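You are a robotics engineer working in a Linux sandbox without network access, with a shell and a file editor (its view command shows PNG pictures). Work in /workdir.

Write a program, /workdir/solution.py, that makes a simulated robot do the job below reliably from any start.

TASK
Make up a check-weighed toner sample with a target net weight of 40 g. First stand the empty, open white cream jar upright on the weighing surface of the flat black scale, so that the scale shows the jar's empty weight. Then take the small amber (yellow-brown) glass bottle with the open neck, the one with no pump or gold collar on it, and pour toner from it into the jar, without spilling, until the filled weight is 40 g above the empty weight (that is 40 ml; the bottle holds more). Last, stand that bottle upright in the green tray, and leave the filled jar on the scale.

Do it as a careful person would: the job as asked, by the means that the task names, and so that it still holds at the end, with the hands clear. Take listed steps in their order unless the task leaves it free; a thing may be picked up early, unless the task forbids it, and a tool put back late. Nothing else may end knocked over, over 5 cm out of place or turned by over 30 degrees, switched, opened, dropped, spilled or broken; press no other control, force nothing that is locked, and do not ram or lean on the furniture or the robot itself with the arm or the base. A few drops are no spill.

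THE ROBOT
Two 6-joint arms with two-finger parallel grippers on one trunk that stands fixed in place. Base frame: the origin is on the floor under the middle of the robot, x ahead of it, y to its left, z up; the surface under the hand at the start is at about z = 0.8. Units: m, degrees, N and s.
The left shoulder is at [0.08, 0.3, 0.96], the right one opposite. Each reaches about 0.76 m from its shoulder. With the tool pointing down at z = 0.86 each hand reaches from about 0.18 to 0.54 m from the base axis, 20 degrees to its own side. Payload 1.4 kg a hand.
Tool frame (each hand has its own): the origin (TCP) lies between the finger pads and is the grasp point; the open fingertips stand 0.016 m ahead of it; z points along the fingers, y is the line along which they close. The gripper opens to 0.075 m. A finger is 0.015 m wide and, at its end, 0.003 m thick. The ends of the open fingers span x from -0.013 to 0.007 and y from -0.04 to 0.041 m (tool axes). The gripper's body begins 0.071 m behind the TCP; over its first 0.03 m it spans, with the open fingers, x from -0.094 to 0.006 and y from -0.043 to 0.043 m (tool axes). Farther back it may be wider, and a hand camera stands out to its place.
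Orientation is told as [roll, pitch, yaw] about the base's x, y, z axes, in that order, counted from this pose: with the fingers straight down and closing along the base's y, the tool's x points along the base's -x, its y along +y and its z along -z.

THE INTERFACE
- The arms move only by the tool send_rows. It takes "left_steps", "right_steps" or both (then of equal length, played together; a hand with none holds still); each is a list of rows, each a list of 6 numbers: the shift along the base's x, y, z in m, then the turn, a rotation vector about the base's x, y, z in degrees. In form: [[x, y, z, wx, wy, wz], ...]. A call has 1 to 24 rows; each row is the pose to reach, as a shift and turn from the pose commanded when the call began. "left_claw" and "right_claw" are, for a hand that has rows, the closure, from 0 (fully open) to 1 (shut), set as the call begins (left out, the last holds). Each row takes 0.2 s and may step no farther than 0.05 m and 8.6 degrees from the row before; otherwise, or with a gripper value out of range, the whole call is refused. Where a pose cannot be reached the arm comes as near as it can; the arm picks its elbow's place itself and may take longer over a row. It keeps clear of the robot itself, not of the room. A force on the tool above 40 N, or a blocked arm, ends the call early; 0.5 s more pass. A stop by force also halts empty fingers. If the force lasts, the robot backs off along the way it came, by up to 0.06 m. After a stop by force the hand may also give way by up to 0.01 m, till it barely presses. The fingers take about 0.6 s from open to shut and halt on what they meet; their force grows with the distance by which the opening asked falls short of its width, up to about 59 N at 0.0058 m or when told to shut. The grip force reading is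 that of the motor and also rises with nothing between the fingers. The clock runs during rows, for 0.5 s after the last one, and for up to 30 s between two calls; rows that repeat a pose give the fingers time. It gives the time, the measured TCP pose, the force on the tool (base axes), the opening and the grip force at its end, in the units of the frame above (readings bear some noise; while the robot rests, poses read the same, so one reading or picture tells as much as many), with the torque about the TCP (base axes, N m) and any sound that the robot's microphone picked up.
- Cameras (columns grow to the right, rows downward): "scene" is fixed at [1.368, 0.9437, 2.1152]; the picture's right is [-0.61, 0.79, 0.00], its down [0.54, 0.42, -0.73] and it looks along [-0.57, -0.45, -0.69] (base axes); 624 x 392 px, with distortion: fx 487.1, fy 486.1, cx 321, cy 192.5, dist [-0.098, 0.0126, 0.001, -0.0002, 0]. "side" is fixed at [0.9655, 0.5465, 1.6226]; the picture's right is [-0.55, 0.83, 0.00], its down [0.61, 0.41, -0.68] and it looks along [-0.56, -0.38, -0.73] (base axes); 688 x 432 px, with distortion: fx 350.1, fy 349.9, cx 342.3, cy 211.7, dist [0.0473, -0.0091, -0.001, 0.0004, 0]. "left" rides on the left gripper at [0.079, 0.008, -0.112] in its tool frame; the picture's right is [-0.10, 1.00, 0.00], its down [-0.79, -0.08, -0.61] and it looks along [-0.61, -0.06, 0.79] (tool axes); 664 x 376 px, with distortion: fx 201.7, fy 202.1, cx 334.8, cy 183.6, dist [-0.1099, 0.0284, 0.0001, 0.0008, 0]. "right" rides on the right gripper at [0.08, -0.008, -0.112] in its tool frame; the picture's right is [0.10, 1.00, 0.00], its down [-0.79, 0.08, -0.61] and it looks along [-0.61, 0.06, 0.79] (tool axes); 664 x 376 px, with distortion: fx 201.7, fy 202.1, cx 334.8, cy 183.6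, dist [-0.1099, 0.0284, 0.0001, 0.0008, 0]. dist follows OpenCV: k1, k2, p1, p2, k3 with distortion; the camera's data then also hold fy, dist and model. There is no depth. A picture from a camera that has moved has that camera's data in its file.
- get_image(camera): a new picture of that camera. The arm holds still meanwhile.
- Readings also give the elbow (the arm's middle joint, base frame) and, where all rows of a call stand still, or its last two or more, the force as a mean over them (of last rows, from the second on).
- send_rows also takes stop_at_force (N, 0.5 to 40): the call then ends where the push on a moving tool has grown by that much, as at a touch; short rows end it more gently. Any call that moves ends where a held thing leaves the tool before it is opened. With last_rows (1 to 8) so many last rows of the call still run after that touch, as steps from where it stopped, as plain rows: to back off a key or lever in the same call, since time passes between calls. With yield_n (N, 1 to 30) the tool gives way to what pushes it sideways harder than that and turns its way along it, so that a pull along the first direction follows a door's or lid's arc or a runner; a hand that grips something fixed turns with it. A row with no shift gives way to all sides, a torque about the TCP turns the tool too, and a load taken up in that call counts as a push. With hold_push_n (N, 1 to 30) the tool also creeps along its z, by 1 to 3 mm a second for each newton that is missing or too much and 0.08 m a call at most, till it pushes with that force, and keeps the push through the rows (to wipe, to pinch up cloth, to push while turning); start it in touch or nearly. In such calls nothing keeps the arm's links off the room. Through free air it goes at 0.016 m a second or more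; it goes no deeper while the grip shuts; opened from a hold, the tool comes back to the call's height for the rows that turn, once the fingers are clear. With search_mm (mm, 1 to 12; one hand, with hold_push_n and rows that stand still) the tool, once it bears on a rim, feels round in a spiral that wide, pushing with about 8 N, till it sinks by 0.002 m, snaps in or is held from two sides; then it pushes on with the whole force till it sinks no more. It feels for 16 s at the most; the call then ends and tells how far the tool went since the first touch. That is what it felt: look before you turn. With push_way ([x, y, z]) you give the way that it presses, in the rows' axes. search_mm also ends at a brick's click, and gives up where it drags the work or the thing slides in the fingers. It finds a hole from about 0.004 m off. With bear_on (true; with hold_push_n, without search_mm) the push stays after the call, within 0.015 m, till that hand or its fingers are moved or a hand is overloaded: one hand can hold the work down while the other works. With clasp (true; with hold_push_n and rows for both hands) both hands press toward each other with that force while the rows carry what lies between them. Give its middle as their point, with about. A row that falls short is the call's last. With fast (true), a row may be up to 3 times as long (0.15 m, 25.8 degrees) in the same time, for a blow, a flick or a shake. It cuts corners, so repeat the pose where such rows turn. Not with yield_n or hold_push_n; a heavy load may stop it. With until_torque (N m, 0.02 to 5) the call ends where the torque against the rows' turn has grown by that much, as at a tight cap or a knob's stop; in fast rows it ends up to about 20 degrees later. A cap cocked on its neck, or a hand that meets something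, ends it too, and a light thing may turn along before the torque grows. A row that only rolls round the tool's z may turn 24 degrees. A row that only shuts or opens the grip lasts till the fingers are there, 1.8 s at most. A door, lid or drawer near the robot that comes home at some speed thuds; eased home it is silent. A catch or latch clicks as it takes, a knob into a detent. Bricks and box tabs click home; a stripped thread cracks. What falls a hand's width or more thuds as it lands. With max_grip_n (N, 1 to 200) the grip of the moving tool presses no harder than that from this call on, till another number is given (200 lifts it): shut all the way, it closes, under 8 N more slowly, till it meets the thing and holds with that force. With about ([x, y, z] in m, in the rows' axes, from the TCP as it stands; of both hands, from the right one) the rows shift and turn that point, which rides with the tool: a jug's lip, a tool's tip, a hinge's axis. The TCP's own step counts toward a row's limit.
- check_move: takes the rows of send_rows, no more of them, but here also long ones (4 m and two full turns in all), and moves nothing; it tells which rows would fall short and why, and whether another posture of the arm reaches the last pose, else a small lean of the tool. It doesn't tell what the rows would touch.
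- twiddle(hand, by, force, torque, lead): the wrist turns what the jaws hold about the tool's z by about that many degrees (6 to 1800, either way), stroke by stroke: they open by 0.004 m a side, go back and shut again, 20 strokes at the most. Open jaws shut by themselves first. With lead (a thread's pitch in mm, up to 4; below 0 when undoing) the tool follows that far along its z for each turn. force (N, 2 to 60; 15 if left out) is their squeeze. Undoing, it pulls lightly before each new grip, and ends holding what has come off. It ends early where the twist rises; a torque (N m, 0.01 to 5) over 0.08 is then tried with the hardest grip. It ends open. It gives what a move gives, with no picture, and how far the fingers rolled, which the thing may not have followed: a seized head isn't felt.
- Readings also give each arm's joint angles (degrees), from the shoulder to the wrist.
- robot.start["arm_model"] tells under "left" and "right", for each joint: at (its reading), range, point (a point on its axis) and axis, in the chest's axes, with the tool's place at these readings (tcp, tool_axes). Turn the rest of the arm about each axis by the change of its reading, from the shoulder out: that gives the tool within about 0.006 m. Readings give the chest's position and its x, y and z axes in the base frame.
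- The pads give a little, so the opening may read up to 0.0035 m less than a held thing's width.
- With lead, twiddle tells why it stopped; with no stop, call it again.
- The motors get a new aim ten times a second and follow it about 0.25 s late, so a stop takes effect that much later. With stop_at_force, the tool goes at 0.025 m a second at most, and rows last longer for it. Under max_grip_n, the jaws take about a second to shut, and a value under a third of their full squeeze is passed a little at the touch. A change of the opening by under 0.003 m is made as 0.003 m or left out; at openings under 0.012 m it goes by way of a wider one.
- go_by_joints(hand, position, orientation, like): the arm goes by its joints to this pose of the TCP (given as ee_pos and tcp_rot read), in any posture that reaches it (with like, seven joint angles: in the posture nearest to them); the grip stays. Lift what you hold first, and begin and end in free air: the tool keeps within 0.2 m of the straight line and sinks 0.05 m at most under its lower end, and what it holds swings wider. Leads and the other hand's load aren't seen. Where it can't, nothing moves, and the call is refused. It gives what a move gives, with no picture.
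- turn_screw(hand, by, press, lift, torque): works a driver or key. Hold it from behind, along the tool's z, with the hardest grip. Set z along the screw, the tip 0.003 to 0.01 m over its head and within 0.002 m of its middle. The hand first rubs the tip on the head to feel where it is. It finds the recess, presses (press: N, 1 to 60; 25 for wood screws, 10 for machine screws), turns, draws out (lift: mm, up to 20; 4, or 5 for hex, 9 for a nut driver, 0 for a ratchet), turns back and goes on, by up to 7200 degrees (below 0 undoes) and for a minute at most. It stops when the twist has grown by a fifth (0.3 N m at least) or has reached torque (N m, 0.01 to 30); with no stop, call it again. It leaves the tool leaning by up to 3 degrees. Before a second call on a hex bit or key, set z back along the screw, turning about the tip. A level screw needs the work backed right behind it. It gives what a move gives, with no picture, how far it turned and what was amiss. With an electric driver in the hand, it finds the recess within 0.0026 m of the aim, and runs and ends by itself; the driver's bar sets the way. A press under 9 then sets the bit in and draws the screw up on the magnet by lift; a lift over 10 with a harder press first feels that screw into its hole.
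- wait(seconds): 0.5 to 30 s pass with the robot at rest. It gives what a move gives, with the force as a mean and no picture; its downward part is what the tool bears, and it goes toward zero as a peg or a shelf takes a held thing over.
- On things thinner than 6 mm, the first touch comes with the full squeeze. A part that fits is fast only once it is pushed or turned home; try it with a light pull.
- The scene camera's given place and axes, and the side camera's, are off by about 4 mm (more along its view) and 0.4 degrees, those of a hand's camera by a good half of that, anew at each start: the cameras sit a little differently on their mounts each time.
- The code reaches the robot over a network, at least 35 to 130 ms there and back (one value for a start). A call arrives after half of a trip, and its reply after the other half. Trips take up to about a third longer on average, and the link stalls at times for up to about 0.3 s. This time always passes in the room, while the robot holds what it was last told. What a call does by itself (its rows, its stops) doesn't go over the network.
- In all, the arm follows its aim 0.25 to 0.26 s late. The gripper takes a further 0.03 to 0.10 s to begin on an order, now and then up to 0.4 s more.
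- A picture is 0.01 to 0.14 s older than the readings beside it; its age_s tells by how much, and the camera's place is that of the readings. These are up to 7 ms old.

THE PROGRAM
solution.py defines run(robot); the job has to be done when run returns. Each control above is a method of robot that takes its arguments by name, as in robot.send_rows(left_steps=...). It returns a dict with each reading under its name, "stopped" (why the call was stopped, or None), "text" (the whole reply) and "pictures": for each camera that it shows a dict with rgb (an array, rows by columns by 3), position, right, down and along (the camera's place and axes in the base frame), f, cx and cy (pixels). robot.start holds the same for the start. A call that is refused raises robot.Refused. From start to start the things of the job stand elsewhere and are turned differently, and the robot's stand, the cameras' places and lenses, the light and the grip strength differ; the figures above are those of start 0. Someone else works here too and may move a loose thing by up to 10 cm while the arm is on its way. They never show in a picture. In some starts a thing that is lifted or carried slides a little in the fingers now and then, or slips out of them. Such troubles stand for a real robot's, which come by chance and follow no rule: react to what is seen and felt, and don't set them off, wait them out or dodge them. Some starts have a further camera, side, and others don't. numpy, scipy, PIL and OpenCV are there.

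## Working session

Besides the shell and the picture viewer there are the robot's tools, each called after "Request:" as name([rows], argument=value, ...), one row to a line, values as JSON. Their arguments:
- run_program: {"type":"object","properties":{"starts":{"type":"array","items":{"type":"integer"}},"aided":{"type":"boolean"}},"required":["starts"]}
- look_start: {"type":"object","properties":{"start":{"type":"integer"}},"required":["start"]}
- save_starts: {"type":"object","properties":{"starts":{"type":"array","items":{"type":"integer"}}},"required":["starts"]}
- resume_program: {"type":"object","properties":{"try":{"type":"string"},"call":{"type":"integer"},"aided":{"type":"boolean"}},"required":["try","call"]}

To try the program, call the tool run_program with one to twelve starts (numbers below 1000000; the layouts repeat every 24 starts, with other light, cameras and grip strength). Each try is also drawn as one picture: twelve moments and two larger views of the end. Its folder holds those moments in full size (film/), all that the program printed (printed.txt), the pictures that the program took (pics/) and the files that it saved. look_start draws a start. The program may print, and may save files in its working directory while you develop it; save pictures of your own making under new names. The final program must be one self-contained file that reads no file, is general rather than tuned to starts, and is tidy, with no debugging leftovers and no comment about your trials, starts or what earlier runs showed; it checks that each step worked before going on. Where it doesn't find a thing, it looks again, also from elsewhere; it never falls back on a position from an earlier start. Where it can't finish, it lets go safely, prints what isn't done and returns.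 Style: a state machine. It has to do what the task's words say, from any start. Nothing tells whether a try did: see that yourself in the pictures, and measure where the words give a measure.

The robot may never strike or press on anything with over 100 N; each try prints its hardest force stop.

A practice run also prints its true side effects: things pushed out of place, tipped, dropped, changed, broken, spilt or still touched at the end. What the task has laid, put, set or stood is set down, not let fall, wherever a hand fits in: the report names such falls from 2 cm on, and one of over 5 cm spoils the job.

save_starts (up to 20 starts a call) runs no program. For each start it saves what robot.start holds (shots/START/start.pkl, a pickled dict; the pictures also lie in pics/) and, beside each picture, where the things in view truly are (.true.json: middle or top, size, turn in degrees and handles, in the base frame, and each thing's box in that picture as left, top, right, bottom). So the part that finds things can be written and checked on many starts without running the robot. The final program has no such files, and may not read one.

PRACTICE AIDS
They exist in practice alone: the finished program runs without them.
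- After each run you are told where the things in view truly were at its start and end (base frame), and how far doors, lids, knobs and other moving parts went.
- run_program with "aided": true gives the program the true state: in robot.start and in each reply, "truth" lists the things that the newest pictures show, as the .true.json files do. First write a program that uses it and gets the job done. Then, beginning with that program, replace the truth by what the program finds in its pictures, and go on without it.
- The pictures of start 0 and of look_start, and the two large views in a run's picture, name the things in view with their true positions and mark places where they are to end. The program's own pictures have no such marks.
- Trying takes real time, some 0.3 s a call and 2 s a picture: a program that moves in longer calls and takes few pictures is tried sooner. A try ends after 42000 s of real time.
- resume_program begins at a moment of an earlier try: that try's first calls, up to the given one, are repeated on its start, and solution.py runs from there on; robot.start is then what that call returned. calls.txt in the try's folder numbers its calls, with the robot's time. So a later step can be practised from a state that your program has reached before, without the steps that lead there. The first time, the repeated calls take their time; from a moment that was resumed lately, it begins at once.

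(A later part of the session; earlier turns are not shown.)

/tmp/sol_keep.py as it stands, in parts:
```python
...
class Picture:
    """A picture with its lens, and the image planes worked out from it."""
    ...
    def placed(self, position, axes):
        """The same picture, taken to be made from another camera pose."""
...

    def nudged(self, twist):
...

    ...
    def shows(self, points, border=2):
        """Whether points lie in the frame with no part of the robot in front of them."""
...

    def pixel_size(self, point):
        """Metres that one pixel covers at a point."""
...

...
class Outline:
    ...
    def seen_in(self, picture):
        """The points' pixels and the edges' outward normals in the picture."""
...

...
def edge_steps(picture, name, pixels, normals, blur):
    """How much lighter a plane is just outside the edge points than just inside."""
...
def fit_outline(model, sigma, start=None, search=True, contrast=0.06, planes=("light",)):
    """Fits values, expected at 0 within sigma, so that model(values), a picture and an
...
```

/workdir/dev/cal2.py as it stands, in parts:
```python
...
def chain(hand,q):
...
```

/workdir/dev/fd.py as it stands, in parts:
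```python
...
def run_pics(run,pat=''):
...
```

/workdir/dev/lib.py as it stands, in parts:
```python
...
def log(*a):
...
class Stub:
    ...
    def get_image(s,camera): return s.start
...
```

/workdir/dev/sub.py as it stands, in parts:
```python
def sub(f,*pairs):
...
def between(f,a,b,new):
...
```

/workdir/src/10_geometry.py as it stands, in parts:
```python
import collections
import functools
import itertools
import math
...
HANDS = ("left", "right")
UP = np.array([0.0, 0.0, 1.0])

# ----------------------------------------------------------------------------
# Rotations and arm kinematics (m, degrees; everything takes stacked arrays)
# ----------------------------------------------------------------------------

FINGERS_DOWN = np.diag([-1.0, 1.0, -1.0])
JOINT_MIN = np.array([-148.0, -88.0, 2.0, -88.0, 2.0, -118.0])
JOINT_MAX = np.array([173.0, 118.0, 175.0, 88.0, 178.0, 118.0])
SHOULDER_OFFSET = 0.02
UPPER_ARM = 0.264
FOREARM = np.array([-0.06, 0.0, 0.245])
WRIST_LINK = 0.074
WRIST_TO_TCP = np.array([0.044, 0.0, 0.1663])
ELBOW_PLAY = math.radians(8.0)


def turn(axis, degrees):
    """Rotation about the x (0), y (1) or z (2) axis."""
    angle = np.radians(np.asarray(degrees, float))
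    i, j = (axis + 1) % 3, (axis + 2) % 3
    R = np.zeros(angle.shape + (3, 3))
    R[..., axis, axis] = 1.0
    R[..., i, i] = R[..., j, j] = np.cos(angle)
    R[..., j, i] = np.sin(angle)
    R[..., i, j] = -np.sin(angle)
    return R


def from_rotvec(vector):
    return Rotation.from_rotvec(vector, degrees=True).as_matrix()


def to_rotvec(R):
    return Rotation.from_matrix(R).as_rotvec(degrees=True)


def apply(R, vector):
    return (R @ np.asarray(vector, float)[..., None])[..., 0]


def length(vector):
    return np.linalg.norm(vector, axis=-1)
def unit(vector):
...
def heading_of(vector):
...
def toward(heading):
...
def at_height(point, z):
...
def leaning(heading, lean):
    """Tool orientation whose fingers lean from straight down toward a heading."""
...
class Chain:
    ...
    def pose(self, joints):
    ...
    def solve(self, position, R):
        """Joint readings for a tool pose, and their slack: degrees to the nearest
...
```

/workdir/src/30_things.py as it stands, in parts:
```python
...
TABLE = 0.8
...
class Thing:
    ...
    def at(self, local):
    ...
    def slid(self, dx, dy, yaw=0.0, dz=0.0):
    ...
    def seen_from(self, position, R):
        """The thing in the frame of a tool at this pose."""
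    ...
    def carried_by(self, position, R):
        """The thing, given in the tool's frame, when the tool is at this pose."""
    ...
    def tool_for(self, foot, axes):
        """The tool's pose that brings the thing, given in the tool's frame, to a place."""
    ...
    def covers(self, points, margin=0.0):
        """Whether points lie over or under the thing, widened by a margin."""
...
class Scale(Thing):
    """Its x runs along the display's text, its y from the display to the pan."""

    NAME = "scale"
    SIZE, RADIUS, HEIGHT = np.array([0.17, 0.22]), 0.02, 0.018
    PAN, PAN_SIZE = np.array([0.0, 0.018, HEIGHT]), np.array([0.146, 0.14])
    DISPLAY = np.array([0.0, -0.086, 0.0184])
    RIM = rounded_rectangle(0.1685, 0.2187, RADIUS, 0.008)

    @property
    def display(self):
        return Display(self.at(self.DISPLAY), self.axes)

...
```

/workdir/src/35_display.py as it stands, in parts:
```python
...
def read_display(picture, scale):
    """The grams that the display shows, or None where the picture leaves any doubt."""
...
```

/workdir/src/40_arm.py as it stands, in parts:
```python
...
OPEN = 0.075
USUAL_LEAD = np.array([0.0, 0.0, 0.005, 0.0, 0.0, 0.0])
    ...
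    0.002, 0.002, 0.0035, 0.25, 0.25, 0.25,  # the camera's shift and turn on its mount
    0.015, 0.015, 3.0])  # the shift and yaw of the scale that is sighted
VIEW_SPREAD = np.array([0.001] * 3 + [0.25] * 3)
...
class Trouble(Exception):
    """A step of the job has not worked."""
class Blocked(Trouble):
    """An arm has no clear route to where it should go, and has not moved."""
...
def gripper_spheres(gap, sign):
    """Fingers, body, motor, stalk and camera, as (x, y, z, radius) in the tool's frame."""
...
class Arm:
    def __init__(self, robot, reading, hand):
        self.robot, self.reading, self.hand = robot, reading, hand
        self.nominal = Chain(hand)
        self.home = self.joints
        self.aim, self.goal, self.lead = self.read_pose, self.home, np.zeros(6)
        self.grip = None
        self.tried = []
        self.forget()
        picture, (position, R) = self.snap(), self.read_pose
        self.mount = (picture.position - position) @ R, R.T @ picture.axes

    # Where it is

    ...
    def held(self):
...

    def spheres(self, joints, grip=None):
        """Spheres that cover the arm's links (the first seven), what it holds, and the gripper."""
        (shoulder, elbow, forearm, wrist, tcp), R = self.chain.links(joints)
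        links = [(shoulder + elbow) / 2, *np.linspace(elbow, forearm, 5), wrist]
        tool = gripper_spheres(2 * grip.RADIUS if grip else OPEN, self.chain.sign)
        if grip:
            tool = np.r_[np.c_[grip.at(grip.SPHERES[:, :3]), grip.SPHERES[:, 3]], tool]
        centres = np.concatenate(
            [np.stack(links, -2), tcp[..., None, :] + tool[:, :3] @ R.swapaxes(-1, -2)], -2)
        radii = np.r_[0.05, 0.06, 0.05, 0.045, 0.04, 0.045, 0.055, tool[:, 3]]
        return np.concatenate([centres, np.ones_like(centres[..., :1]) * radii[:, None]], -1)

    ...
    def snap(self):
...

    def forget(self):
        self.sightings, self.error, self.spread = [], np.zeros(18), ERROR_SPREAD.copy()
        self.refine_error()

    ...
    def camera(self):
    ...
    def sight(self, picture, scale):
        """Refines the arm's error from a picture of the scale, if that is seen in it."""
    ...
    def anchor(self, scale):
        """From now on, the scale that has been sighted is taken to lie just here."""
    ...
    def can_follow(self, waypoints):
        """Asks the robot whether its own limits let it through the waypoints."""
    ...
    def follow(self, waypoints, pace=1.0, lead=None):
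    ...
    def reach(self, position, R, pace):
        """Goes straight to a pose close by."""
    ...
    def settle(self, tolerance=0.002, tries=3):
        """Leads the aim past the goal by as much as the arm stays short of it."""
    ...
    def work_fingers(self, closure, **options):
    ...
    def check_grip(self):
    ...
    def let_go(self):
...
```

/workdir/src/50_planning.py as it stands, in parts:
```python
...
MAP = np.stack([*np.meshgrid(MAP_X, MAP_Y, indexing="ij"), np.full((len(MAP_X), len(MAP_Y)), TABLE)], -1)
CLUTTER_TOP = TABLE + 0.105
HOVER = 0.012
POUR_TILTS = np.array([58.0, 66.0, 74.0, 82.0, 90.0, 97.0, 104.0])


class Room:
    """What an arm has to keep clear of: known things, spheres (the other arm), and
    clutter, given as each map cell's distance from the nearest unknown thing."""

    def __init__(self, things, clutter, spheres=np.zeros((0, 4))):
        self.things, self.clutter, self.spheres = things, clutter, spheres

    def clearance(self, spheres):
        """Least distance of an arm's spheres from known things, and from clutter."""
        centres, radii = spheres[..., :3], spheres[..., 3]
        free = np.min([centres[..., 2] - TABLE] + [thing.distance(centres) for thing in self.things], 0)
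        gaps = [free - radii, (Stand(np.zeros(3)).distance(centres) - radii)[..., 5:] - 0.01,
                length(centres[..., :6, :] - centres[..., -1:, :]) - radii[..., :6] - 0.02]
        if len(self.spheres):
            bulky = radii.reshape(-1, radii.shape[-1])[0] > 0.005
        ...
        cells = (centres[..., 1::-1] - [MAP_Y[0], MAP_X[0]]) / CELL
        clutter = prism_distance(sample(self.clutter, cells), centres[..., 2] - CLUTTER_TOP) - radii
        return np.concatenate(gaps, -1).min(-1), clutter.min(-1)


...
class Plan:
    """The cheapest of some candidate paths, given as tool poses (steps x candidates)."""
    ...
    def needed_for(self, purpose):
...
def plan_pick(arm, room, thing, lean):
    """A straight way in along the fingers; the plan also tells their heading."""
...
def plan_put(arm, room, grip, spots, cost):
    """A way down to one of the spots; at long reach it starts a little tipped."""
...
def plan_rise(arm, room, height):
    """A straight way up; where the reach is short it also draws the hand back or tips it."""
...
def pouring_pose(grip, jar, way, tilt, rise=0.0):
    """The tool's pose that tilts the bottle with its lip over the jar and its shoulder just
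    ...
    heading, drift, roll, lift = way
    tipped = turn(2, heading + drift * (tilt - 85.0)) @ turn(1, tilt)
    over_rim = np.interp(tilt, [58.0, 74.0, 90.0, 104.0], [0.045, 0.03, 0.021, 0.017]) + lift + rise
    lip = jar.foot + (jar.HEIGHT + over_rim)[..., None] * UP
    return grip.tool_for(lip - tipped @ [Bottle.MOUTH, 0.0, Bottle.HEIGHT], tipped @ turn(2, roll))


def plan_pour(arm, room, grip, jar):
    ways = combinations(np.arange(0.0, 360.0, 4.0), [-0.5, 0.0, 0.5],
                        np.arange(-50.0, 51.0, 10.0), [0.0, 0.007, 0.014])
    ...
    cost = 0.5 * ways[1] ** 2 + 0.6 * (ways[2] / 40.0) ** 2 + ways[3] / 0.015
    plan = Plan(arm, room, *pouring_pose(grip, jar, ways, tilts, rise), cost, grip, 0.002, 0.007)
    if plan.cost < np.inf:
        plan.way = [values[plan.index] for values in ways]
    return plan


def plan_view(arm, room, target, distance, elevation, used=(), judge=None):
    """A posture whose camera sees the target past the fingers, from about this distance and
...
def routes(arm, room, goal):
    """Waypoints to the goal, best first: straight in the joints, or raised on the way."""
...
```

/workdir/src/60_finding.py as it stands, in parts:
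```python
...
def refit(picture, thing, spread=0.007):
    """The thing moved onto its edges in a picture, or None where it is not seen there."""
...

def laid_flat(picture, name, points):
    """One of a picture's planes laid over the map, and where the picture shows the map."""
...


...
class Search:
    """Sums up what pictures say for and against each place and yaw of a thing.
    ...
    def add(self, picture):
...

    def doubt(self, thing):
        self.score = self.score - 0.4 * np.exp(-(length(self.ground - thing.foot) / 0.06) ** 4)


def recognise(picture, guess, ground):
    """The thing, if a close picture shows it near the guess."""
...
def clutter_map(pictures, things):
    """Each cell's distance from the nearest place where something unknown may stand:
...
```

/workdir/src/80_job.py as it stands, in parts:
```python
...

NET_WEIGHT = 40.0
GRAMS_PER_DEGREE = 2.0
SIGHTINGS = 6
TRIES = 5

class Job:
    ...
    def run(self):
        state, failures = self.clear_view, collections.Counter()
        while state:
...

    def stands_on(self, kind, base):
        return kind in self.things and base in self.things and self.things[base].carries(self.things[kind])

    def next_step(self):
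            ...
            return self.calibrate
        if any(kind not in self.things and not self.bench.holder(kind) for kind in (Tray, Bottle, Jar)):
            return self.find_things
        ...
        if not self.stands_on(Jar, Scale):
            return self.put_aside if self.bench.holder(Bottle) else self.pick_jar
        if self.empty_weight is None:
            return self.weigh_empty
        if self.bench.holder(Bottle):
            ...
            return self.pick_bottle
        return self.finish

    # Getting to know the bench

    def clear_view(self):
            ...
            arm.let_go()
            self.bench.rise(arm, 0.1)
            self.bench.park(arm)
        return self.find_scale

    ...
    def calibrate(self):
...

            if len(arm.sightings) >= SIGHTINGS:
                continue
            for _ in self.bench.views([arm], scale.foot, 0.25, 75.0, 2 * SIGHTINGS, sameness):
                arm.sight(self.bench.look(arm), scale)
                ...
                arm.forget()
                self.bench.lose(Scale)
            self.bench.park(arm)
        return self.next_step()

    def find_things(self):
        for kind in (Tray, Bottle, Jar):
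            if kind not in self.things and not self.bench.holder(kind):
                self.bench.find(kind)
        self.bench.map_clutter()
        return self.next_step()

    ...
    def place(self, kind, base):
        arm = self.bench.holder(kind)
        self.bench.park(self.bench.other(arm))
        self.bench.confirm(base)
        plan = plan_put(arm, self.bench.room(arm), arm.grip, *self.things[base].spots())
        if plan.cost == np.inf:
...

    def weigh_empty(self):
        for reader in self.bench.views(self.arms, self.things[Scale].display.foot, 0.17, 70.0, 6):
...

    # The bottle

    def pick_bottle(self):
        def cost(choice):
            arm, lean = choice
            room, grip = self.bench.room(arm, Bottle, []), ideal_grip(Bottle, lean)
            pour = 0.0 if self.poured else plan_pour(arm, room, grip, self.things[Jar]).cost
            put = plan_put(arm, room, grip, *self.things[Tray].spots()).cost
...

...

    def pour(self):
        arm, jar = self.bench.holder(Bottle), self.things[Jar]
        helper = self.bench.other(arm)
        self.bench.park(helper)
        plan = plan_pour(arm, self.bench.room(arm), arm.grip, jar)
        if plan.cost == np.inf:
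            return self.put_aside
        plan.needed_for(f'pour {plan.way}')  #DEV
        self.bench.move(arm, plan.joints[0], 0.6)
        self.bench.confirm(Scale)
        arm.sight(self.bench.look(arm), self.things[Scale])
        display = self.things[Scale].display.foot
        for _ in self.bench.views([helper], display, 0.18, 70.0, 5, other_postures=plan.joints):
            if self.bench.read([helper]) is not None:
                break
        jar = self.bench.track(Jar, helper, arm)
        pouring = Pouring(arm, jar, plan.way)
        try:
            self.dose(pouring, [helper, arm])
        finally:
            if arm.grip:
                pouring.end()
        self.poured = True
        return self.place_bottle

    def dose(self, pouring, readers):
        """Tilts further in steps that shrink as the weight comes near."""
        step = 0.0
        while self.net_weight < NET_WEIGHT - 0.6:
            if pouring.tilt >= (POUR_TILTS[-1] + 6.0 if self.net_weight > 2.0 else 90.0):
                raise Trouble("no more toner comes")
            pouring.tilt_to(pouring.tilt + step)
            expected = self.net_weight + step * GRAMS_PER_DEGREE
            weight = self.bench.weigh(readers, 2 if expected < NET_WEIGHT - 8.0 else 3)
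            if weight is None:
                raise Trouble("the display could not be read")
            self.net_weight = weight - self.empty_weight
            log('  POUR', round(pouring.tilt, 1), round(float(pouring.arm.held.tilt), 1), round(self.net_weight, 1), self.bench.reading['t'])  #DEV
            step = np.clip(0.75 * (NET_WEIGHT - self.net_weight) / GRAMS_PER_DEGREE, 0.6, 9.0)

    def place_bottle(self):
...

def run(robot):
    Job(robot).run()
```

```bash
cd /workdir/dev && python - <<'EOF'
from sub import *
sub('40_arm.py',("        self.mount = (picture.position - position) @ R, R.T @ picture.axes\n","        self.mount = (picture.position - position) @ R, R.T @ picture.axes\n        self.frame = picture.placed(*self.mount)\n"),
('''        tool = gripper_spheres(2 * grip.RADIUS if grip else OPEN, self.chain.sign)
        if grip:
            tool = np.r_[np.c_[grip.at(grip.SPHERES[:, :3]), grip.SPHERES[:, 3]], tool]
''','''        tool = self.tool_spheres(grip)
'''),
('''    def spheres(self, joints, grip=None):''','''    def tool_spheres(self, grip):
        tool = gripper_spheres(2 * grip.RADIUS if grip else OPEN, self.chain.sign)
        return np.r_[np.c_[grip.at(grip.SPHERES[:, :3]), grip.SPHERES[:, 3]], tool] if grip else tool

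    def spheres(self, joints, grip=None):'''),
('''    def forget(self):''','''    def would_show(self, point, position, R, grip):
        """Whether the camera would see a point past the gripper, with the tool at this pose."""
        self.frame.blockers = self.tool_spheres(grip)[:-3]
        return self.frame.shows(apply(R.swapaxes(-1, -2), point - position), 10)

    def forget(self):'''),
("0.015, 0.015, 3.0])  #","0.02, 0.02, 4.0])  #"))
sub('50_planning.py',
('''    clutter, given as each map cell's distance from the nearest unknown thing."""

    def __init__(self, things, clutter, spheres=np.zeros((0, 4))):
        self.things, self.clutter, self.spheres = things, clutter, spheres''','''    clutter up to some height, given as each map cell's distance from the nearest unknown thing."""

    def __init__(self, things, spheres, clutter, top):
        self.things, self.spheres, self.clutter, self.top = things, spheres, clutter, top'''),
("centres[..., 2] - CLUTTER_TOP)","centres[..., 2] - self.top)"),
('''    tipped = turn(2, heading + drift * (tilt - 85.0)) @ turn(1, tilt)
    over_rim = np.interp(tilt, [58.0, 74.0, 90.0, 104.0], [0.045, 0.03, 0.021, 0.017]) + lift + rise
    lip = jar.foot + (jar.HEIGHT + over_rim)[..., None] * UP
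''','''    heading = heading + drift * (tilt - 85.0)
    tipped = turn(2, heading) @ turn(1, tilt)
    ahead, above = np.interp(tilt, POUR_TILTS, LIP_AHEAD), np.interp(tilt, POUR_TILTS, LIP_ABOVE) + lift + rise
    lip = jar.foot + ahead[..., None] * toward(heading) + (jar.HEIGHT + above)[..., None] * UP
'''),
("POUR_TILTS = np.array([58.0, 66.0, 74.0, 82.0, 90.0, 97.0, 104.0])\n",'''# Where the bottle's lip is at each tilt, from the middle of the jar's mouth. Until the bottle
# is level, toner creeps back along its neck, so the shoulder has to be over the mouth too.
POUR_TILTS = np.array([58.0, 66.0, 74.0, 82.0, 90.0, 97.0, 104.0])
LIP_AHEAD = np.array([0.01, 0.01, 0.01, 0.01, 0.007, 0.005, 0.005])
LIP_ABOVE = np.array([0.046, 0.038, 0.031, 0.025, 0.02, 0.017, 0.015])
'''),
('''    plan = Plan(arm, room, *pouring_pose(grip, jar, ways, tilts, rise), cost, grip, 0.002, 0.007)
''','''    position, R = pouring_pose(grip, jar, ways, tilts, rise)
    for end in display.at([[-0.022, 0.0, 0.0], [0.022, 0.0, 0.0]]):
        cost += 0.15 * (~arm.would_show(end, position[4::2], R[4::2], grip)).sum(0)
    plan = Plan(arm, room, position, R, cost, grip, 0.002, 0.007)
'''),("def plan_pour(arm, room, grip, jar):\n",'def plan_pour(arm, room, grip, jar, display):\n    """A way to pour, if possible one in which the hand\'s own camera sees the display."""\n'))
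sub('30_things.py',("SIZE, RADIUS, HEIGHT = np.array([0.17, 0.22]), 0.02, 0.018","SIZE, RADIUS, HEIGHT, FLOOR = np.array([0.17, 0.22]), 0.02, 0.018, 0.018"))
open('/workdir/src/70_bench.py','w').write('''# ----------------------------------------------------------------------------
# The robot at its bench: what it knows of the things there, and its basic skills
# ----------------------------------------------------------------------------

KINDS = (Scale, Tray, Bottle, Jar)
BENCH_MIDDLE = np.array([0.45, 0.0, TABLE])


class Bench:
    def __init__(self, robot):
        self.robot, self.reading = robot, dict(robot.start)
        self.arms = [Arm(robot, self.reading, hand) for hand in HANDS]
        self.camera_errors = {name: np.zeros(6) for name in robot.start["pictures"] if name not in HANDS}
        self.things, self.last_seen = {}, dict.fromkeys(KINDS, BENCH_MIDDLE)
        self.album = collections.deque(maxlen=14)
        self.clutter = np.zeros(MAP.shape[:2], np.float32)

    def other(self, arm):
        return self.arms[1 - self.arms.index(arm)]

    def holder(self, kind):
        return next((arm for arm in self.arms if isinstance(arm.grip, kind)), None)

    @property
    def free_arms(self):
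        return [arm for arm in self.arms if not arm.grip]

    @property
    def missing(self):
        return [kind for kind in KINDS if kind not in self.things and not self.holder(kind)]

    @property
    def ground(self):
        """The map's cells at the height where a vessel would stand."""
        bases = [self.things[kind] for kind in (Scale, Tray) if kind in self.things]
        return at_height(MAP, TABLE + sum(base.FLOOR * base.covers(MAP) for base in bases))

    def room(self, arm, without=None, other_postures=None):
        """The room round an arm, with the other arm where it is or in the given postures.
        A missing thing may be anywhere, and an arm that does not know its errors stays higher."""
        other = self.other(arm)
        postures = np.reshape(other.joints if other_postures is None else other_postures, (-1, 6))
        things = [thing for kind, thing in self.things.items() if kind is not without]
        clutter = 0 * self.clutter if self.missing else self.clutter
        top = CLUTTER_TOP + (0.04 if len(arm.sightings) < 2 else 0.0)
        return Room(things, other.spheres(postures, other.grip).reshape(-1, 4), clutter, top)

    def wait(self, seconds):
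        self.reading.update(self.robot.wait(seconds=seconds))
        for arm in self.arms:
            arm.check_grip()

    # Moving

    def move(self, arm, goal):
        for waypoints in itertools.islice(routes(arm, self.room(arm), goal), 6):
            if arm.can_follow(waypoints):
                return arm.follow(waypoints, 0.6 if arm.grip else 1.0, USUAL_LEAD)
        arm.tried.append(goal)
        raise Blocked(f"the {arm.hand} arm found no clear route")

    def rise(self, arm, height):
        plan = plan_rise(arm, self.room(arm), height).needed_for("rise")
        arm.follow(plan.joints, 0.25 if arm.grip else 0.4, np.where(USUAL_LEAD > 0, 2 * USUAL_LEAD, arm.lead))

    def rise_clear(self, arm):
        """Lifts the hand, as far as it can, over anything that may stand near it."""
        for _ in range(3):
            spheres = arm.spheres(arm.joints, arm.grip)[7:]
            height = np.clip(CLUTTER_TOP + 0.02 - (spheres[:, 2] - spheres[:, 3]).min(), 0.0, 0.06)
            if height > 0.015 and plan_rise(arm, self.room(arm), height).cost < np.inf:
                self.rise(arm, height)

    def park(self, *arms):
        for arm in arms:
            side = -arm.chain.sign
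            goal = arm.nominal.solve(np.array([0.3, 0.52 * side, 1.02]), leaning(42.0 * side, 15.0))[0]
            if length(goal - arm.goal) > 1.0:
                self.rise_clear(arm)
                self.move(arm, goal)

    # Looking

    def look(self, arm):
        picture = arm.snap().placed(*arm.camera)
        picture.blockers = np.r_[arm.spheres(arm.joints, arm.grip)[7:-3], self.room(arm).spheres]
        return picture

    def overview(self):
        """Pictures of the fixed cameras, by name."""
        pictures = {}
        for name, error in self.camera_errors.items():
            picture = Picture(self.robot.get_image(camera=name)["pictures"][name]).nudged(error)
            picture.blockers = np.vstack([arm.spheres(arm.joints, arm.grip) for arm in self.arms])
            pictures[name] = picture
        return pictures

    def align_fixed_cameras(self):
        for name, picture in self.overview().items():
            outline = self.things[Scale].outline(picture.position)
            fit = fit_outline(lambda twist: (picture.nudged(twist), outline), [0.005] * 3 + [0.5] * 3)
            log('  align', name, round(fit.support, 2), round(fit.visible, 2), (fit.values * ([1e3] * 3 + [1] * 3)).round(1))  #DEV
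            if fit.support > 0.5 and fit.visible > 0.5:
                self.camera_errors[name] += fit.values

    def views(self, arms, target, distance, elevation, count, judge=None, other_postures=None):
        """Brings one of the arms to one view of a place after another, for as long as asked."""
        used = []
        for _ in range(count + 3):
            apart = [] if len(arms) > 1 else other_postures
            plans = [plan_view(arm, self.room(arm, None, apart), target, distance, elevation, used, judge)
                     for arm in arms]
            plan = min(plans, key=lambda plan: plan.cost)
            if plan.cost == np.inf:
                return
            plan.needed_for('view')  #DEV
            try:
                if len(arms) > 1:
                    self.park(self.other(plan.arm))
                self.move(plan.arm, plan.joints[0])
            except Blocked:
                continue
            yield plan.arm
            used.append(unit(target - plan.arm.camera[0]))
            if len(used) == count:
                return

    def find(self, kind):
        """Looks closely at one likely place after another, until the thing is seen there."""
        self.park(*self.free_arms)
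        search = Search(kind, self.ground, self.last_seen[kind])
        for picture in self.overview().values():
            self.album.append(picture)
            search.add(picture)
        distance, elevation = (0.22, 50.0) if issubclass(kind, Vessel) else (0.3, 60.0)
        for _ in range(6):
            guess = search.best()
            log('  guess', kind.NAME, guess.foot, round(float(search.score.max()), 2))  #DEV
            for arm in self.views(self.free_arms, guess.at(kind.HEIGHT / 2 * UP), distance, elevation, 3):
                picture = self.look(arm)
                thing = recognise(picture, guess, search.ground)
                if arm.sightings:
                    self.album.append(picture)
                    thing = thing and refit(picture, thing)
                if thing:
                    self.things[kind] = thing
                    return
                search.add(picture)
                if length(search.best().foot - guess.foot) > 0.05:
                    break
            search.doubt(guess)
        raise Trouble(f"the {kind.NAME} was not found")

    def map_clutter(self):
        self.clutter = clutter_map(self.album, self.things.values())

    def confirm(self, kind):
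        """Makes sure that the cameras do not show a thing somewhere else than it was."""
        search = Search(kind, MAP, self.things[kind].foot)
        for picture in [*self.overview().values(), *map(self.look, self.arms)]:
            search.add(picture)
        log('  confirm', kind.NAME, ((search.best().foot - self.things[kind].foot) * 1e3).round(), round(float(search.score.max()), 2), round(float(search.score_near(self.things[kind])), 2))  #DEV
        if search.score.max() > max(search.score_near(self.things[kind]), 0.1) + 0.08:
            self.lose(kind)

    def track(self, kind, *arms):
        """Measures anew where a thing is, with the first of the arms' cameras that shows it."""
        for arm in arms:
            thing = refit(self.look(arm), self.things[kind])
            if thing:
                self.things[kind] = thing
                return thing
        self.lose(kind)

    def track_held(self, arm):
        """Measures anew how the held vessel sits between the fingers."""
        picture = self.look(arm)
        picture.blockers = picture.blockers[len(arm.grip.SPHERES):]
        arm.grip = refit_grip(picture, arm.grip, arm.pose) or arm.grip

    def lose(self, kind):
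        self.last_seen[kind] = self.things.pop(kind).foot
        raise Trouble(f"the {kind.NAME} is not seen where it was")

    def read(self, arms):
        grams = (read_display(self.look(arm), self.things[Scale]) for arm in arms)
        return next((value for value in grams if value is not None), None)

    def weigh(self, arms, count):
        """The mean of some readings in a row that agree and have stopped rising, or None."""
        grams = []
        for _ in range(count + 8):
            self.wait(0.5)
            grams.append(self.read(arms))
            last = [value for value in grams if value is not None][-count:]
            if len(last) == count and np.ptp(last) <= 1 + count // 3 and last[-1] <= max(last[:-1]):
                return float(np.mean(last))
            if grams[-3:] == [None] * 3:
                break
        return None

    # Taking up and setting down

    def pick(self, arm, kind, lean):
        self.park(self.other(arm))
        plan = plan_pick(arm, self.room(arm, kind), self.things[kind], lean).needed_for(f"take the {kind.NAME}")
        planned, R = self.things[kind], leaning(plan.heading, lean)
        self.move(arm, plan.joints[0])
        for back in (0.065, 0.04, 0.0):
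            thing = self.track(kind, arm)
            if length(thing.foot - planned.foot) > 0.025:
                raise Trouble(f"the {kind.NAME} has moved")
            arm.reach(thing.foot + kind.GRIP_HEIGHT * UP - back * R[:, 2], R, 0.35)
            arm.settle()
        grip = kind(self.track(kind, arm).foot, turn(2, plan.heading)).seen_from(*arm.pose)
        off_centre = grip.at(kind.GRIP_HEIGHT * UP)
        log('  off centre', off_centre)  #DEV
        if length(off_centre) > 0.012:
            raise Trouble(f"the {kind.NAME} is not between the fingers")
        arm.work_fingers(1.0, max_grip_n=kind.GRIP_FORCE)
        self.wait(0.5)
        if not -0.006 < arm.gap - 2 * kind.RADIUS < 0.003:
            arm.tried.append(plan.joints[0])
            raise Trouble(f"the fingers did not close on the {kind.NAME}'s body")
        arm.grip = grip.slid(0.0, -off_centre[1])
        self.last_seen[kind] = self.things.pop(kind).foot
        self.rise(arm, 0.06)
        self.track_held(arm)

    def put(self, arm, plan):
        """Lowers the held vessel from the plan's first posture until it stands, and lets go."""
        kind, upright = type(arm.grip), turn(2, plan.heading)
        arm.settle(0.005)
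        arm.follow(plan.joints[1:-2], 0.3)
        self.track_held(arm)
        arm.reach(*arm.grip.tool_for(plan.spot + HOVER * UP, upright), 0.3)
        arm.settle()
        for depth in np.arange(HOVER - 0.005, -0.03, -0.004):
            arm.reach(*arm.grip.tool_for(plan.spot + depth * UP, upright), 0.2)
            height = arm.held.foot[2] - plan.spot[2]
            if depth < min(height - 0.01, -0.006):
                break
        else:
            raise Trouble(f"the {kind.NAME} did not come to stand")
        arm.reach(*arm.grip.tool_for(plan.spot + (height - 0.004) * UP, upright), 0.2)
        self.things[kind] = kind(at_height(arm.held.foot, plan.spot[2]))
        arm.let_go()
        self.rise(arm, 0.065)

    def put_aside(self, arm, near):
        """Stands the held vessel on the bare bench, between places that are known to be on it."""
        corners = [self.last_seen[type(arm.grip)]] + [thing.foot for thing in self.things.values()]
        shares = np.random.default_rng(0).dirichlet([0.4] * len(corners), 300)
        spots = at_height(np.r_[corners[:1], shares @ corners], TABLE)
        cost = 4.0 * length(spots - near)
        for thing in self.things.values():
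            cost[thing.covers(spots, arm.grip.RADIUS + 0.005)] = np.inf
        best = np.argsort(cost)[:60]
        plan = plan_put(arm, self.room(arm), arm.grip, spots[best], cost[best]).needed_for("put its load aside")
        self.move(arm, plan.joints[0])
        self.put(arm, plan)


''')
sub('60_finding.py',('''def laid_flat(''','''def refit_grip(picture, grip, pose):
    """The held vessel, slid and turned between the fingers onto its edges in a picture, or None."""
    def slipped(values):
        return grip.carried_by(values[:3], turn(1, values[3]))

    def model(values):
        return picture, slipped(values).carried_by(*pose).outline(picture.position)

    fit = fit_outline(model, [0.004, 0.0015, 0.004, 3.0], planes=grip.PLANES)
    log('  regrip', grip.NAME, round(fit.support, 2), round(fit.visible, 2), (fit.values * [1e3, 1e3, 1e3, 1]).round(1))  #DEV
    return slipped(fit.values) if fit.support > 0.6 else None


def laid_flat('''),
('''    def doubt(self, thing):''','''    def score_near(self, thing):
        return self.score[:, length(self.ground - thing.foot) < 0.02].max()

    def doubt(self, thing):'''))
sub('80_job.py',
("if any(kind not in self.things and not self.bench.holder(kind) for kind in (Tray, Bottle, Jar)):","if self.bench.missing:"),
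("return self.put_aside if self.bench.holder(Bottle) else self.pick_jar","return self.put_back if self.bench.holder(Bottle) else self.pick_jar"),
("        return self.finish\n\n    # Getting","        return self.check_result\n\n    # Getting"),
("            self.bench.rise(arm, 0.1)\n",""),
('''            if len(arm.sightings) >= SIGHTINGS:
                continue
            for _''','''            self.bench.park(self.bench.other(arm))
            arm.forget()
            for _'''),
('''                self.bench.lose(Scale)
            self.bench.park(arm)
''','''                self.bench.lose(Scale)
        self.things[Scale] = scale.slid(*np.mean([arm.error[15:] for arm in self.arms], 0))
        for arm in self.arms:
            arm.anchor(self.things[Scale])
        self.bench.park(*self.arms)
        self.bench.align_fixed_cameras()
'''),
('''        for kind in (Tray, Bottle, Jar):
            if kind not in self.things and not self.bench.holder(kind):
                self.bench.find(kind)
''','''        for kind in self.bench.missing:
            self.bench.find(kind)
'''),
('''        self.bench.confirm(base)
        plan = plan_put''','''        plan = plan_put'''),
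('''            return self.put_aside
        plan.needed_for('put')  #DEV
        self.bench.move(arm, plan.joints[0], 0.6)''','''            return self.pass_on
        plan.needed_for('put')  #DEV
        self.bench.move(arm, plan.joints[0])'''),
("plan_pour(arm, room, grip, self.things[Jar]).cost","plan_pour(arm, room, grip, jar, display).cost"),
('''    def pick_bottle(self):
''','''    def pick_bottle(self):
        jar, display = self.things[Jar], self.things[Scale].display

'''))
between('80_job.py','    def weigh_empty','    # The bottle','''    def weigh_jar(self):
        """Reads the display from close by, with both hands off the jar."""
        for reader in self.bench.views(self.arms, self.things[Scale].display.foot, 0.17, 70.0, 6):
            weight = self.bench.weigh([reader], 5)
            if weight is not None:
                return weight if weight > 5.0 else self.bench.lose(Jar)
        self.bench.lose(Scale)

    def weigh_empty(self):
        self.empty_weight = self.weigh_jar()
        print(f"The empty jar weighs {self.empty_weight:.0f} g.")
        return self.next_step()

''')
between('80_job.py','    def pour(self):','def run(robot)','''    def pour(self):
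        arm, jar, display = self.bench.holder(Bottle), self.things[Jar], self.things[Scale].display
        helper = self.bench.other(arm)
        self.bench.park(helper)
        plan = plan_pour(arm, self.bench.room(arm), arm.grip, jar, display)
        if plan.cost == np.inf:
            return self.pass_on
        plan.needed_for(f'pour {np.array(plan.way)}')  #DEV
        self.bench.move(arm, plan.joints[0])
        self.bench.confirm(Scale)
        arm.sight(self.bench.look(arm), self.things[Scale])
        for _ in self.bench.views([helper], display.foot, 0.18, 70.0, 4, other_postures=plan.joints):
            if self.bench.read([helper]) is not None:
                break
        if length(self.bench.track(Jar, helper, arm).foot - jar.foot) < 0.008:
            self.things[Jar] = jar
        pouring = Pouring(arm, self.things[Jar], plan.way)
        try:
            self.dose(pouring, [helper, arm])
        except Trouble:
            arm.tried.append(plan.joints[0])
            raise
        finally:
            if arm.grip:
                pouring.end()
        self.net_weight = self.weigh_net([helper, arm], 3)
        self.poured = self.net_weight > NET_WEIGHT - TOLERANCE
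        return self.next_step()

    def weigh_net(self, readers, count):
        weight = self.bench.weigh(readers, count)
        if weight is None:
            raise Trouble("the display could not be read")
        return weight - self.empty_weight if weight > self.empty_weight - 5.0 else self.bench.lose(Jar)

    def dose(self, pouring, readers):
        """Tilts further in steps that shrink as the weight comes near."""
        self.net_weight, step = self.weigh_net(readers, 2), 0.0
        while self.net_weight < NET_WEIGHT - 0.6:
            if pouring.tilt >= (POUR_TILTS[-1] + 6.0 if self.net_weight > 2.0 else 90.0):
                raise Trouble("no more toner comes")
            self.bench.track_held(pouring.arm)
            pouring.tilt_to(pouring.tilt + step)
            expected = self.net_weight + step * GRAMS_PER_DEGREE
            self.net_weight = self.weigh_net(readers, 2 if expected < NET_WEIGHT - 8.0 else 3)
            while self.net_weight > expected + 8.0 and pouring.lift_off_rim():
                log('  TOUCH', self.net_weight)  #DEV
                self.net_weight = self.weigh_net(readers, 2)
            log('  POUR', round(pouring.tilt, 1), round(float(pouring.arm.held.tilt), 1), round(self.net_weight, 1), self.bench.reading['t'])  #DEV
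            step = np.clip(0.75 * (NET_WEIGHT - self.net_weight) / GRAMS_PER_DEGREE, 0.6, 9.0)

    def place_bottle(self):
        return self.place(Bottle, Tray)

    # Detours

    def pass_on(self):
        """Stands what is held near the bench's middle, to be taken anew by either hand."""
        self.bench.put_aside(self.bench.holder(Vessel), BENCH_MIDDLE)
        return self.next_step()

    def put_back(self):
        self.bench.put_aside(self.bench.holder(Bottle), self.bench.last_seen[Bottle])
        return self.next_step()

    def recover(self):
        for arm in self.bench.free_arms:
            arm.let_go()
        for arm in self.arms:
            self.bench.rise_clear(arm)
        self.bench.park(*self.bench.free_arms)
        return self.next_step()

    # The end

    def check_result(self):
        self.net_weight = self.weigh_jar() - self.empty_weight
        self.poured = self.net_weight > NET_WEIGHT - 2 * TOLERANCE
        if not self.poured:
            return self.next_step()
        self.bench.park(*self.arms)
        verdict = "Done" if self.net_weight < NET_WEIGHT + 2 * TOLERANCE else "Not on target"
        print(f"{verdict}: the jar on the scale holds {self.net_weight:.0f} g, and the bottle stands in the tray.")

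    def give_up(self):
        for arm in self.arms * 3:
            with contextlib.suppress(Trouble, self.bench.robot.Refused):
                if arm.grip:
                    self.bench.put_aside(arm, self.bench.last_seen[type(arm.grip)])
                arm.let_go()
                self.bench.park(arm)
        steps = {"standing the jar on the scale": self.stands_on(Jar, Scale),
                 f"pouring {NET_WEIGHT:.0f} g (the jar holds {self.net_weight:.0f} g)": self.poured,
                 "standing the bottle in the tray": self.stands_on(Bottle, Tray)}
        print("Not done: " + ("; ".join(step for step, done in steps.items() if not done) or "the final check"))


class Pouring:
    """The bottle tilting about its lip, over the jar."""

    def __init__(self, arm, jar, way):
        self.arm, self.jar, self.way = arm, jar, way
        self.tilt, self.rise = POUR_TILTS[0], 0.0

    def postures(self, tilts, rise):
        joints, slack = self.arm.chain.solve(*pouring_pose(self.arm.grip, self.jar, self.way, tilts, rise))
        if slack[0] < 0.2:
            raise Trouble("the bottle cannot be tilted that far")
        return joints[slack >= 0.2]

    def tilt_to(self, tilt):
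        lead = self.arm.lead + self.arm.miss * [0.9, 0.9, 0.9, 0.0, 0.0, 0.0]
        self.arm.follow(self.postures(np.array([tilt]), self.rise), 0.5, lead)
        if tilt == self.tilt:
            self.arm.settle(0.003)
        self.tilt = tilt

    def lift_off_rim(self):
        """Raises the bottle a little, as it seems to rest on the jar; False once it is too high for that."""
        if self.rise > 0.01:
            return False
        self.rise += 0.004
        self.arm.follow(self.postures(np.array([self.tilt]), self.rise), 0.5)
        return True

    def end(self):
        self.arm.follow(self.postures(np.linspace(self.tilt, POUR_TILTS[0], 7), np.linspace(self.rise, 0.015, 7)), 0.8)


''')
between('80_job.py','        state, failures = self.clear_view','    def stands_on','''        state, visits = self.clear_view, collections.Counter()
        while state:
            log('STATE', state.__name__, self.bench.reading['t'])  #DEV
            visits[state] += 1
            if visits[state] > (3 * TRIES if state == self.recover else TRIES):
                state = self.give_up
            try:
                state = state()
            except (Trouble, self.bench.robot.Refused) as trouble:
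                print(f"{state.__name__}: {trouble}")
                log('TROUBLE', trouble)  #DEV
                state = self.recover

''')
sub('80_job.py',("NET_WEIGHT = 40.0\n","NET_WEIGHT, TOLERANCE = 40.0, 1.3\n"),("TRIES = 5","TRIES = 7"))
sub('10_geometry.py',("import collections\n","import collections\nimport contextlib\n"))
EOF
cat > f8.py <<'EOF'
# edge offsets of the outline after a fit, per part
import lib
from fd import *
np.set_printoptions(precision=1)
kind=KINDS[sys.argv[1]];A={};res=[]
for run in sys.argv[3:]:
    for i,d,p in run_pics(run,sys.argv[2]):
        if kind.NAME not in d['true'] or run=='011_start21' and i>45:continue
        th=kind(*d['true'][kind.NAME]);c=th.foot+th.HEIGHT/2*UP
        if not p.shows(c[None],40)[0] or not .09<length(c-p.position)<.3 or any(h[1]==kind.NAME for h in d.get('held',[])):continue
        f=fit_outline(lambda v:(p,th.slid(*v).outline(p.position)),[.007,.007,1,.003],planes=kind.PLANES);t=th.slid(*f.values)
        v=turn(2,-heading_of(c-p.position))@f.values[[0,1,3]]*1e3
        res.append(f'{run[-2:]}:{i} {f.support:.2f} {v.round()}')
        o=t.outline(p.position);px,n=o.seen_in(p);off=np.arange(-5,5.1,.25)
        if len(px)!=len(th.outline(c+[1,0,1]).points):continue
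        for nm in('light','amber'):
            e=edge_steps(p,nm,px+off[:,None,None]*1e-3/p.pixel_size(c)*n,n,.7);A.setdefault(nm,[]).append(np.tanh(e/.1))
print(' | '.join(res))
cnt=[s[-1] for s in kind.SIDES for _ in(0,1)]+[a[-1] for a in kind.ARCS];e=np.cumsum([0]+cnt)
for nm,a in A.items():
    a=np.array(a)
    for k in range(len(cnt)):
        s=a[:,:,e[k]:e[k+1]];m=s.mean((0,2));ab=np.abs(s).mean((0,2));print(nm,k,f'signed {m[np.abs(m).argmax()]:.2f} at {off[np.abs(m).argmax()]}  abs {ab.max():.2f} at {off[ab.argmax()]} (base {ab[-1]:.2f})')
EOF
python f8.py bottle 'find|track' 011_start1 011_start8 011_start21; python f8.py jar 'find|track' 011_start1 011_start8 011_start21 | grep -v amber
```

```text
t1:21 0.48 [ 2.  2. -4.] | t1:46 0.52 [ 4.  0. -2.] | t1:47 0.57 [ 3. -0. -2.] | t1:48 0.57 [ 5. -0. -0.] | t1:49 0.55 [ 3. -0.  0.] | t1:120 0.59 [12.  2.  0.] | t8:22 0.59 [ 1. -0. -7.] | t8:42 0.66 [9. 2. 2.] | t8:43 0.48 [3. 3. 5.] | t8:44 0.57 [4. 2. 5.] | t8:45 0.70 [4. 2. 6.] | t8:90 0.36 [4. 1. 4.] | 21:21 0.43 [-3. -0. -6.] | 21:41 0.50 [6. 3. 4.] | 21:42 0.57 [4. 3. 4.] | 21:43 0.45 [2. 3. 4.] | 21:44 0.39 [1. 3. 4.]
t1:24 0.67 [-2. -1.  0.] | t1:25 0.78 [ 1. -1.  1.] | t1:26 0.52 [ 5. -0.  1.] | t1:29 0.76 [-2. -0.  0.] | t1:30 0.67 [-2. -1.  0.] | t1:31 0.62 [-2. -0.  0.] | t1:32 0.60 [-2.  0.  0.] | t1:33 0.45 [-2.  1.  0.] | t1:40 0.72 [-2. -1.  1.] | t1:46 0.66 [-1.  0. -1.] | t1:47 0.52 [-1. -0. -1.] | t1:48 0.34 [ 2. -1. -1.] | t1:49 0.22 [-18.  -0.   4.] | t8:25 0.34 [-7. -1. -3.] | t8:26 0.76 [ 3. -1.  2.] | t8:27 0.69 [ 4. -2.  2.] | t8:28 0.52 [ 4. -2.  2.] | t8:29 0.52 [ 4. -2.  3.] | t8:36 0.83 [-0.  1.  0.] | 21:24 0.69 [-0. -1.  1.] | 21:25 0.69 [-0. -2.  1.] | 21:26 0.60 [-0. -3.  0.] | 21:27 0.59 [-0. -3.  1.] | 21:28 0.47 [-1. -3.  1.]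 | 21:35 0.64 [-2.  0.  2.]
light 0 signed -0.69 at 0.25  abs 0.77 at 0.25 (base 0.12)
light 1 signed -0.81 at 0.25  abs 0.85 at 0.25 (base 0.11)
light 2 signed -0.52 at -0.5  abs 0.53 at -0.5 (base 0.26)
light 3 signed -0.56 at -1.0  abs 0.57 at -1.0 (base 0.19)
light 4 signed 0.71 at -3.0  abs 0.78 at -3.0 (base 0.19)
light 5 signed 0.78 at -0.25  abs 0.84 at 0.25 (base 0.24)
light 6 signed -0.69 at 2.0  abs 0.78 at 2.0 (base 0.31)
light 7 signed -0.74 at 0.5  abs 0.82 at 0.5 (base 0.16)
```

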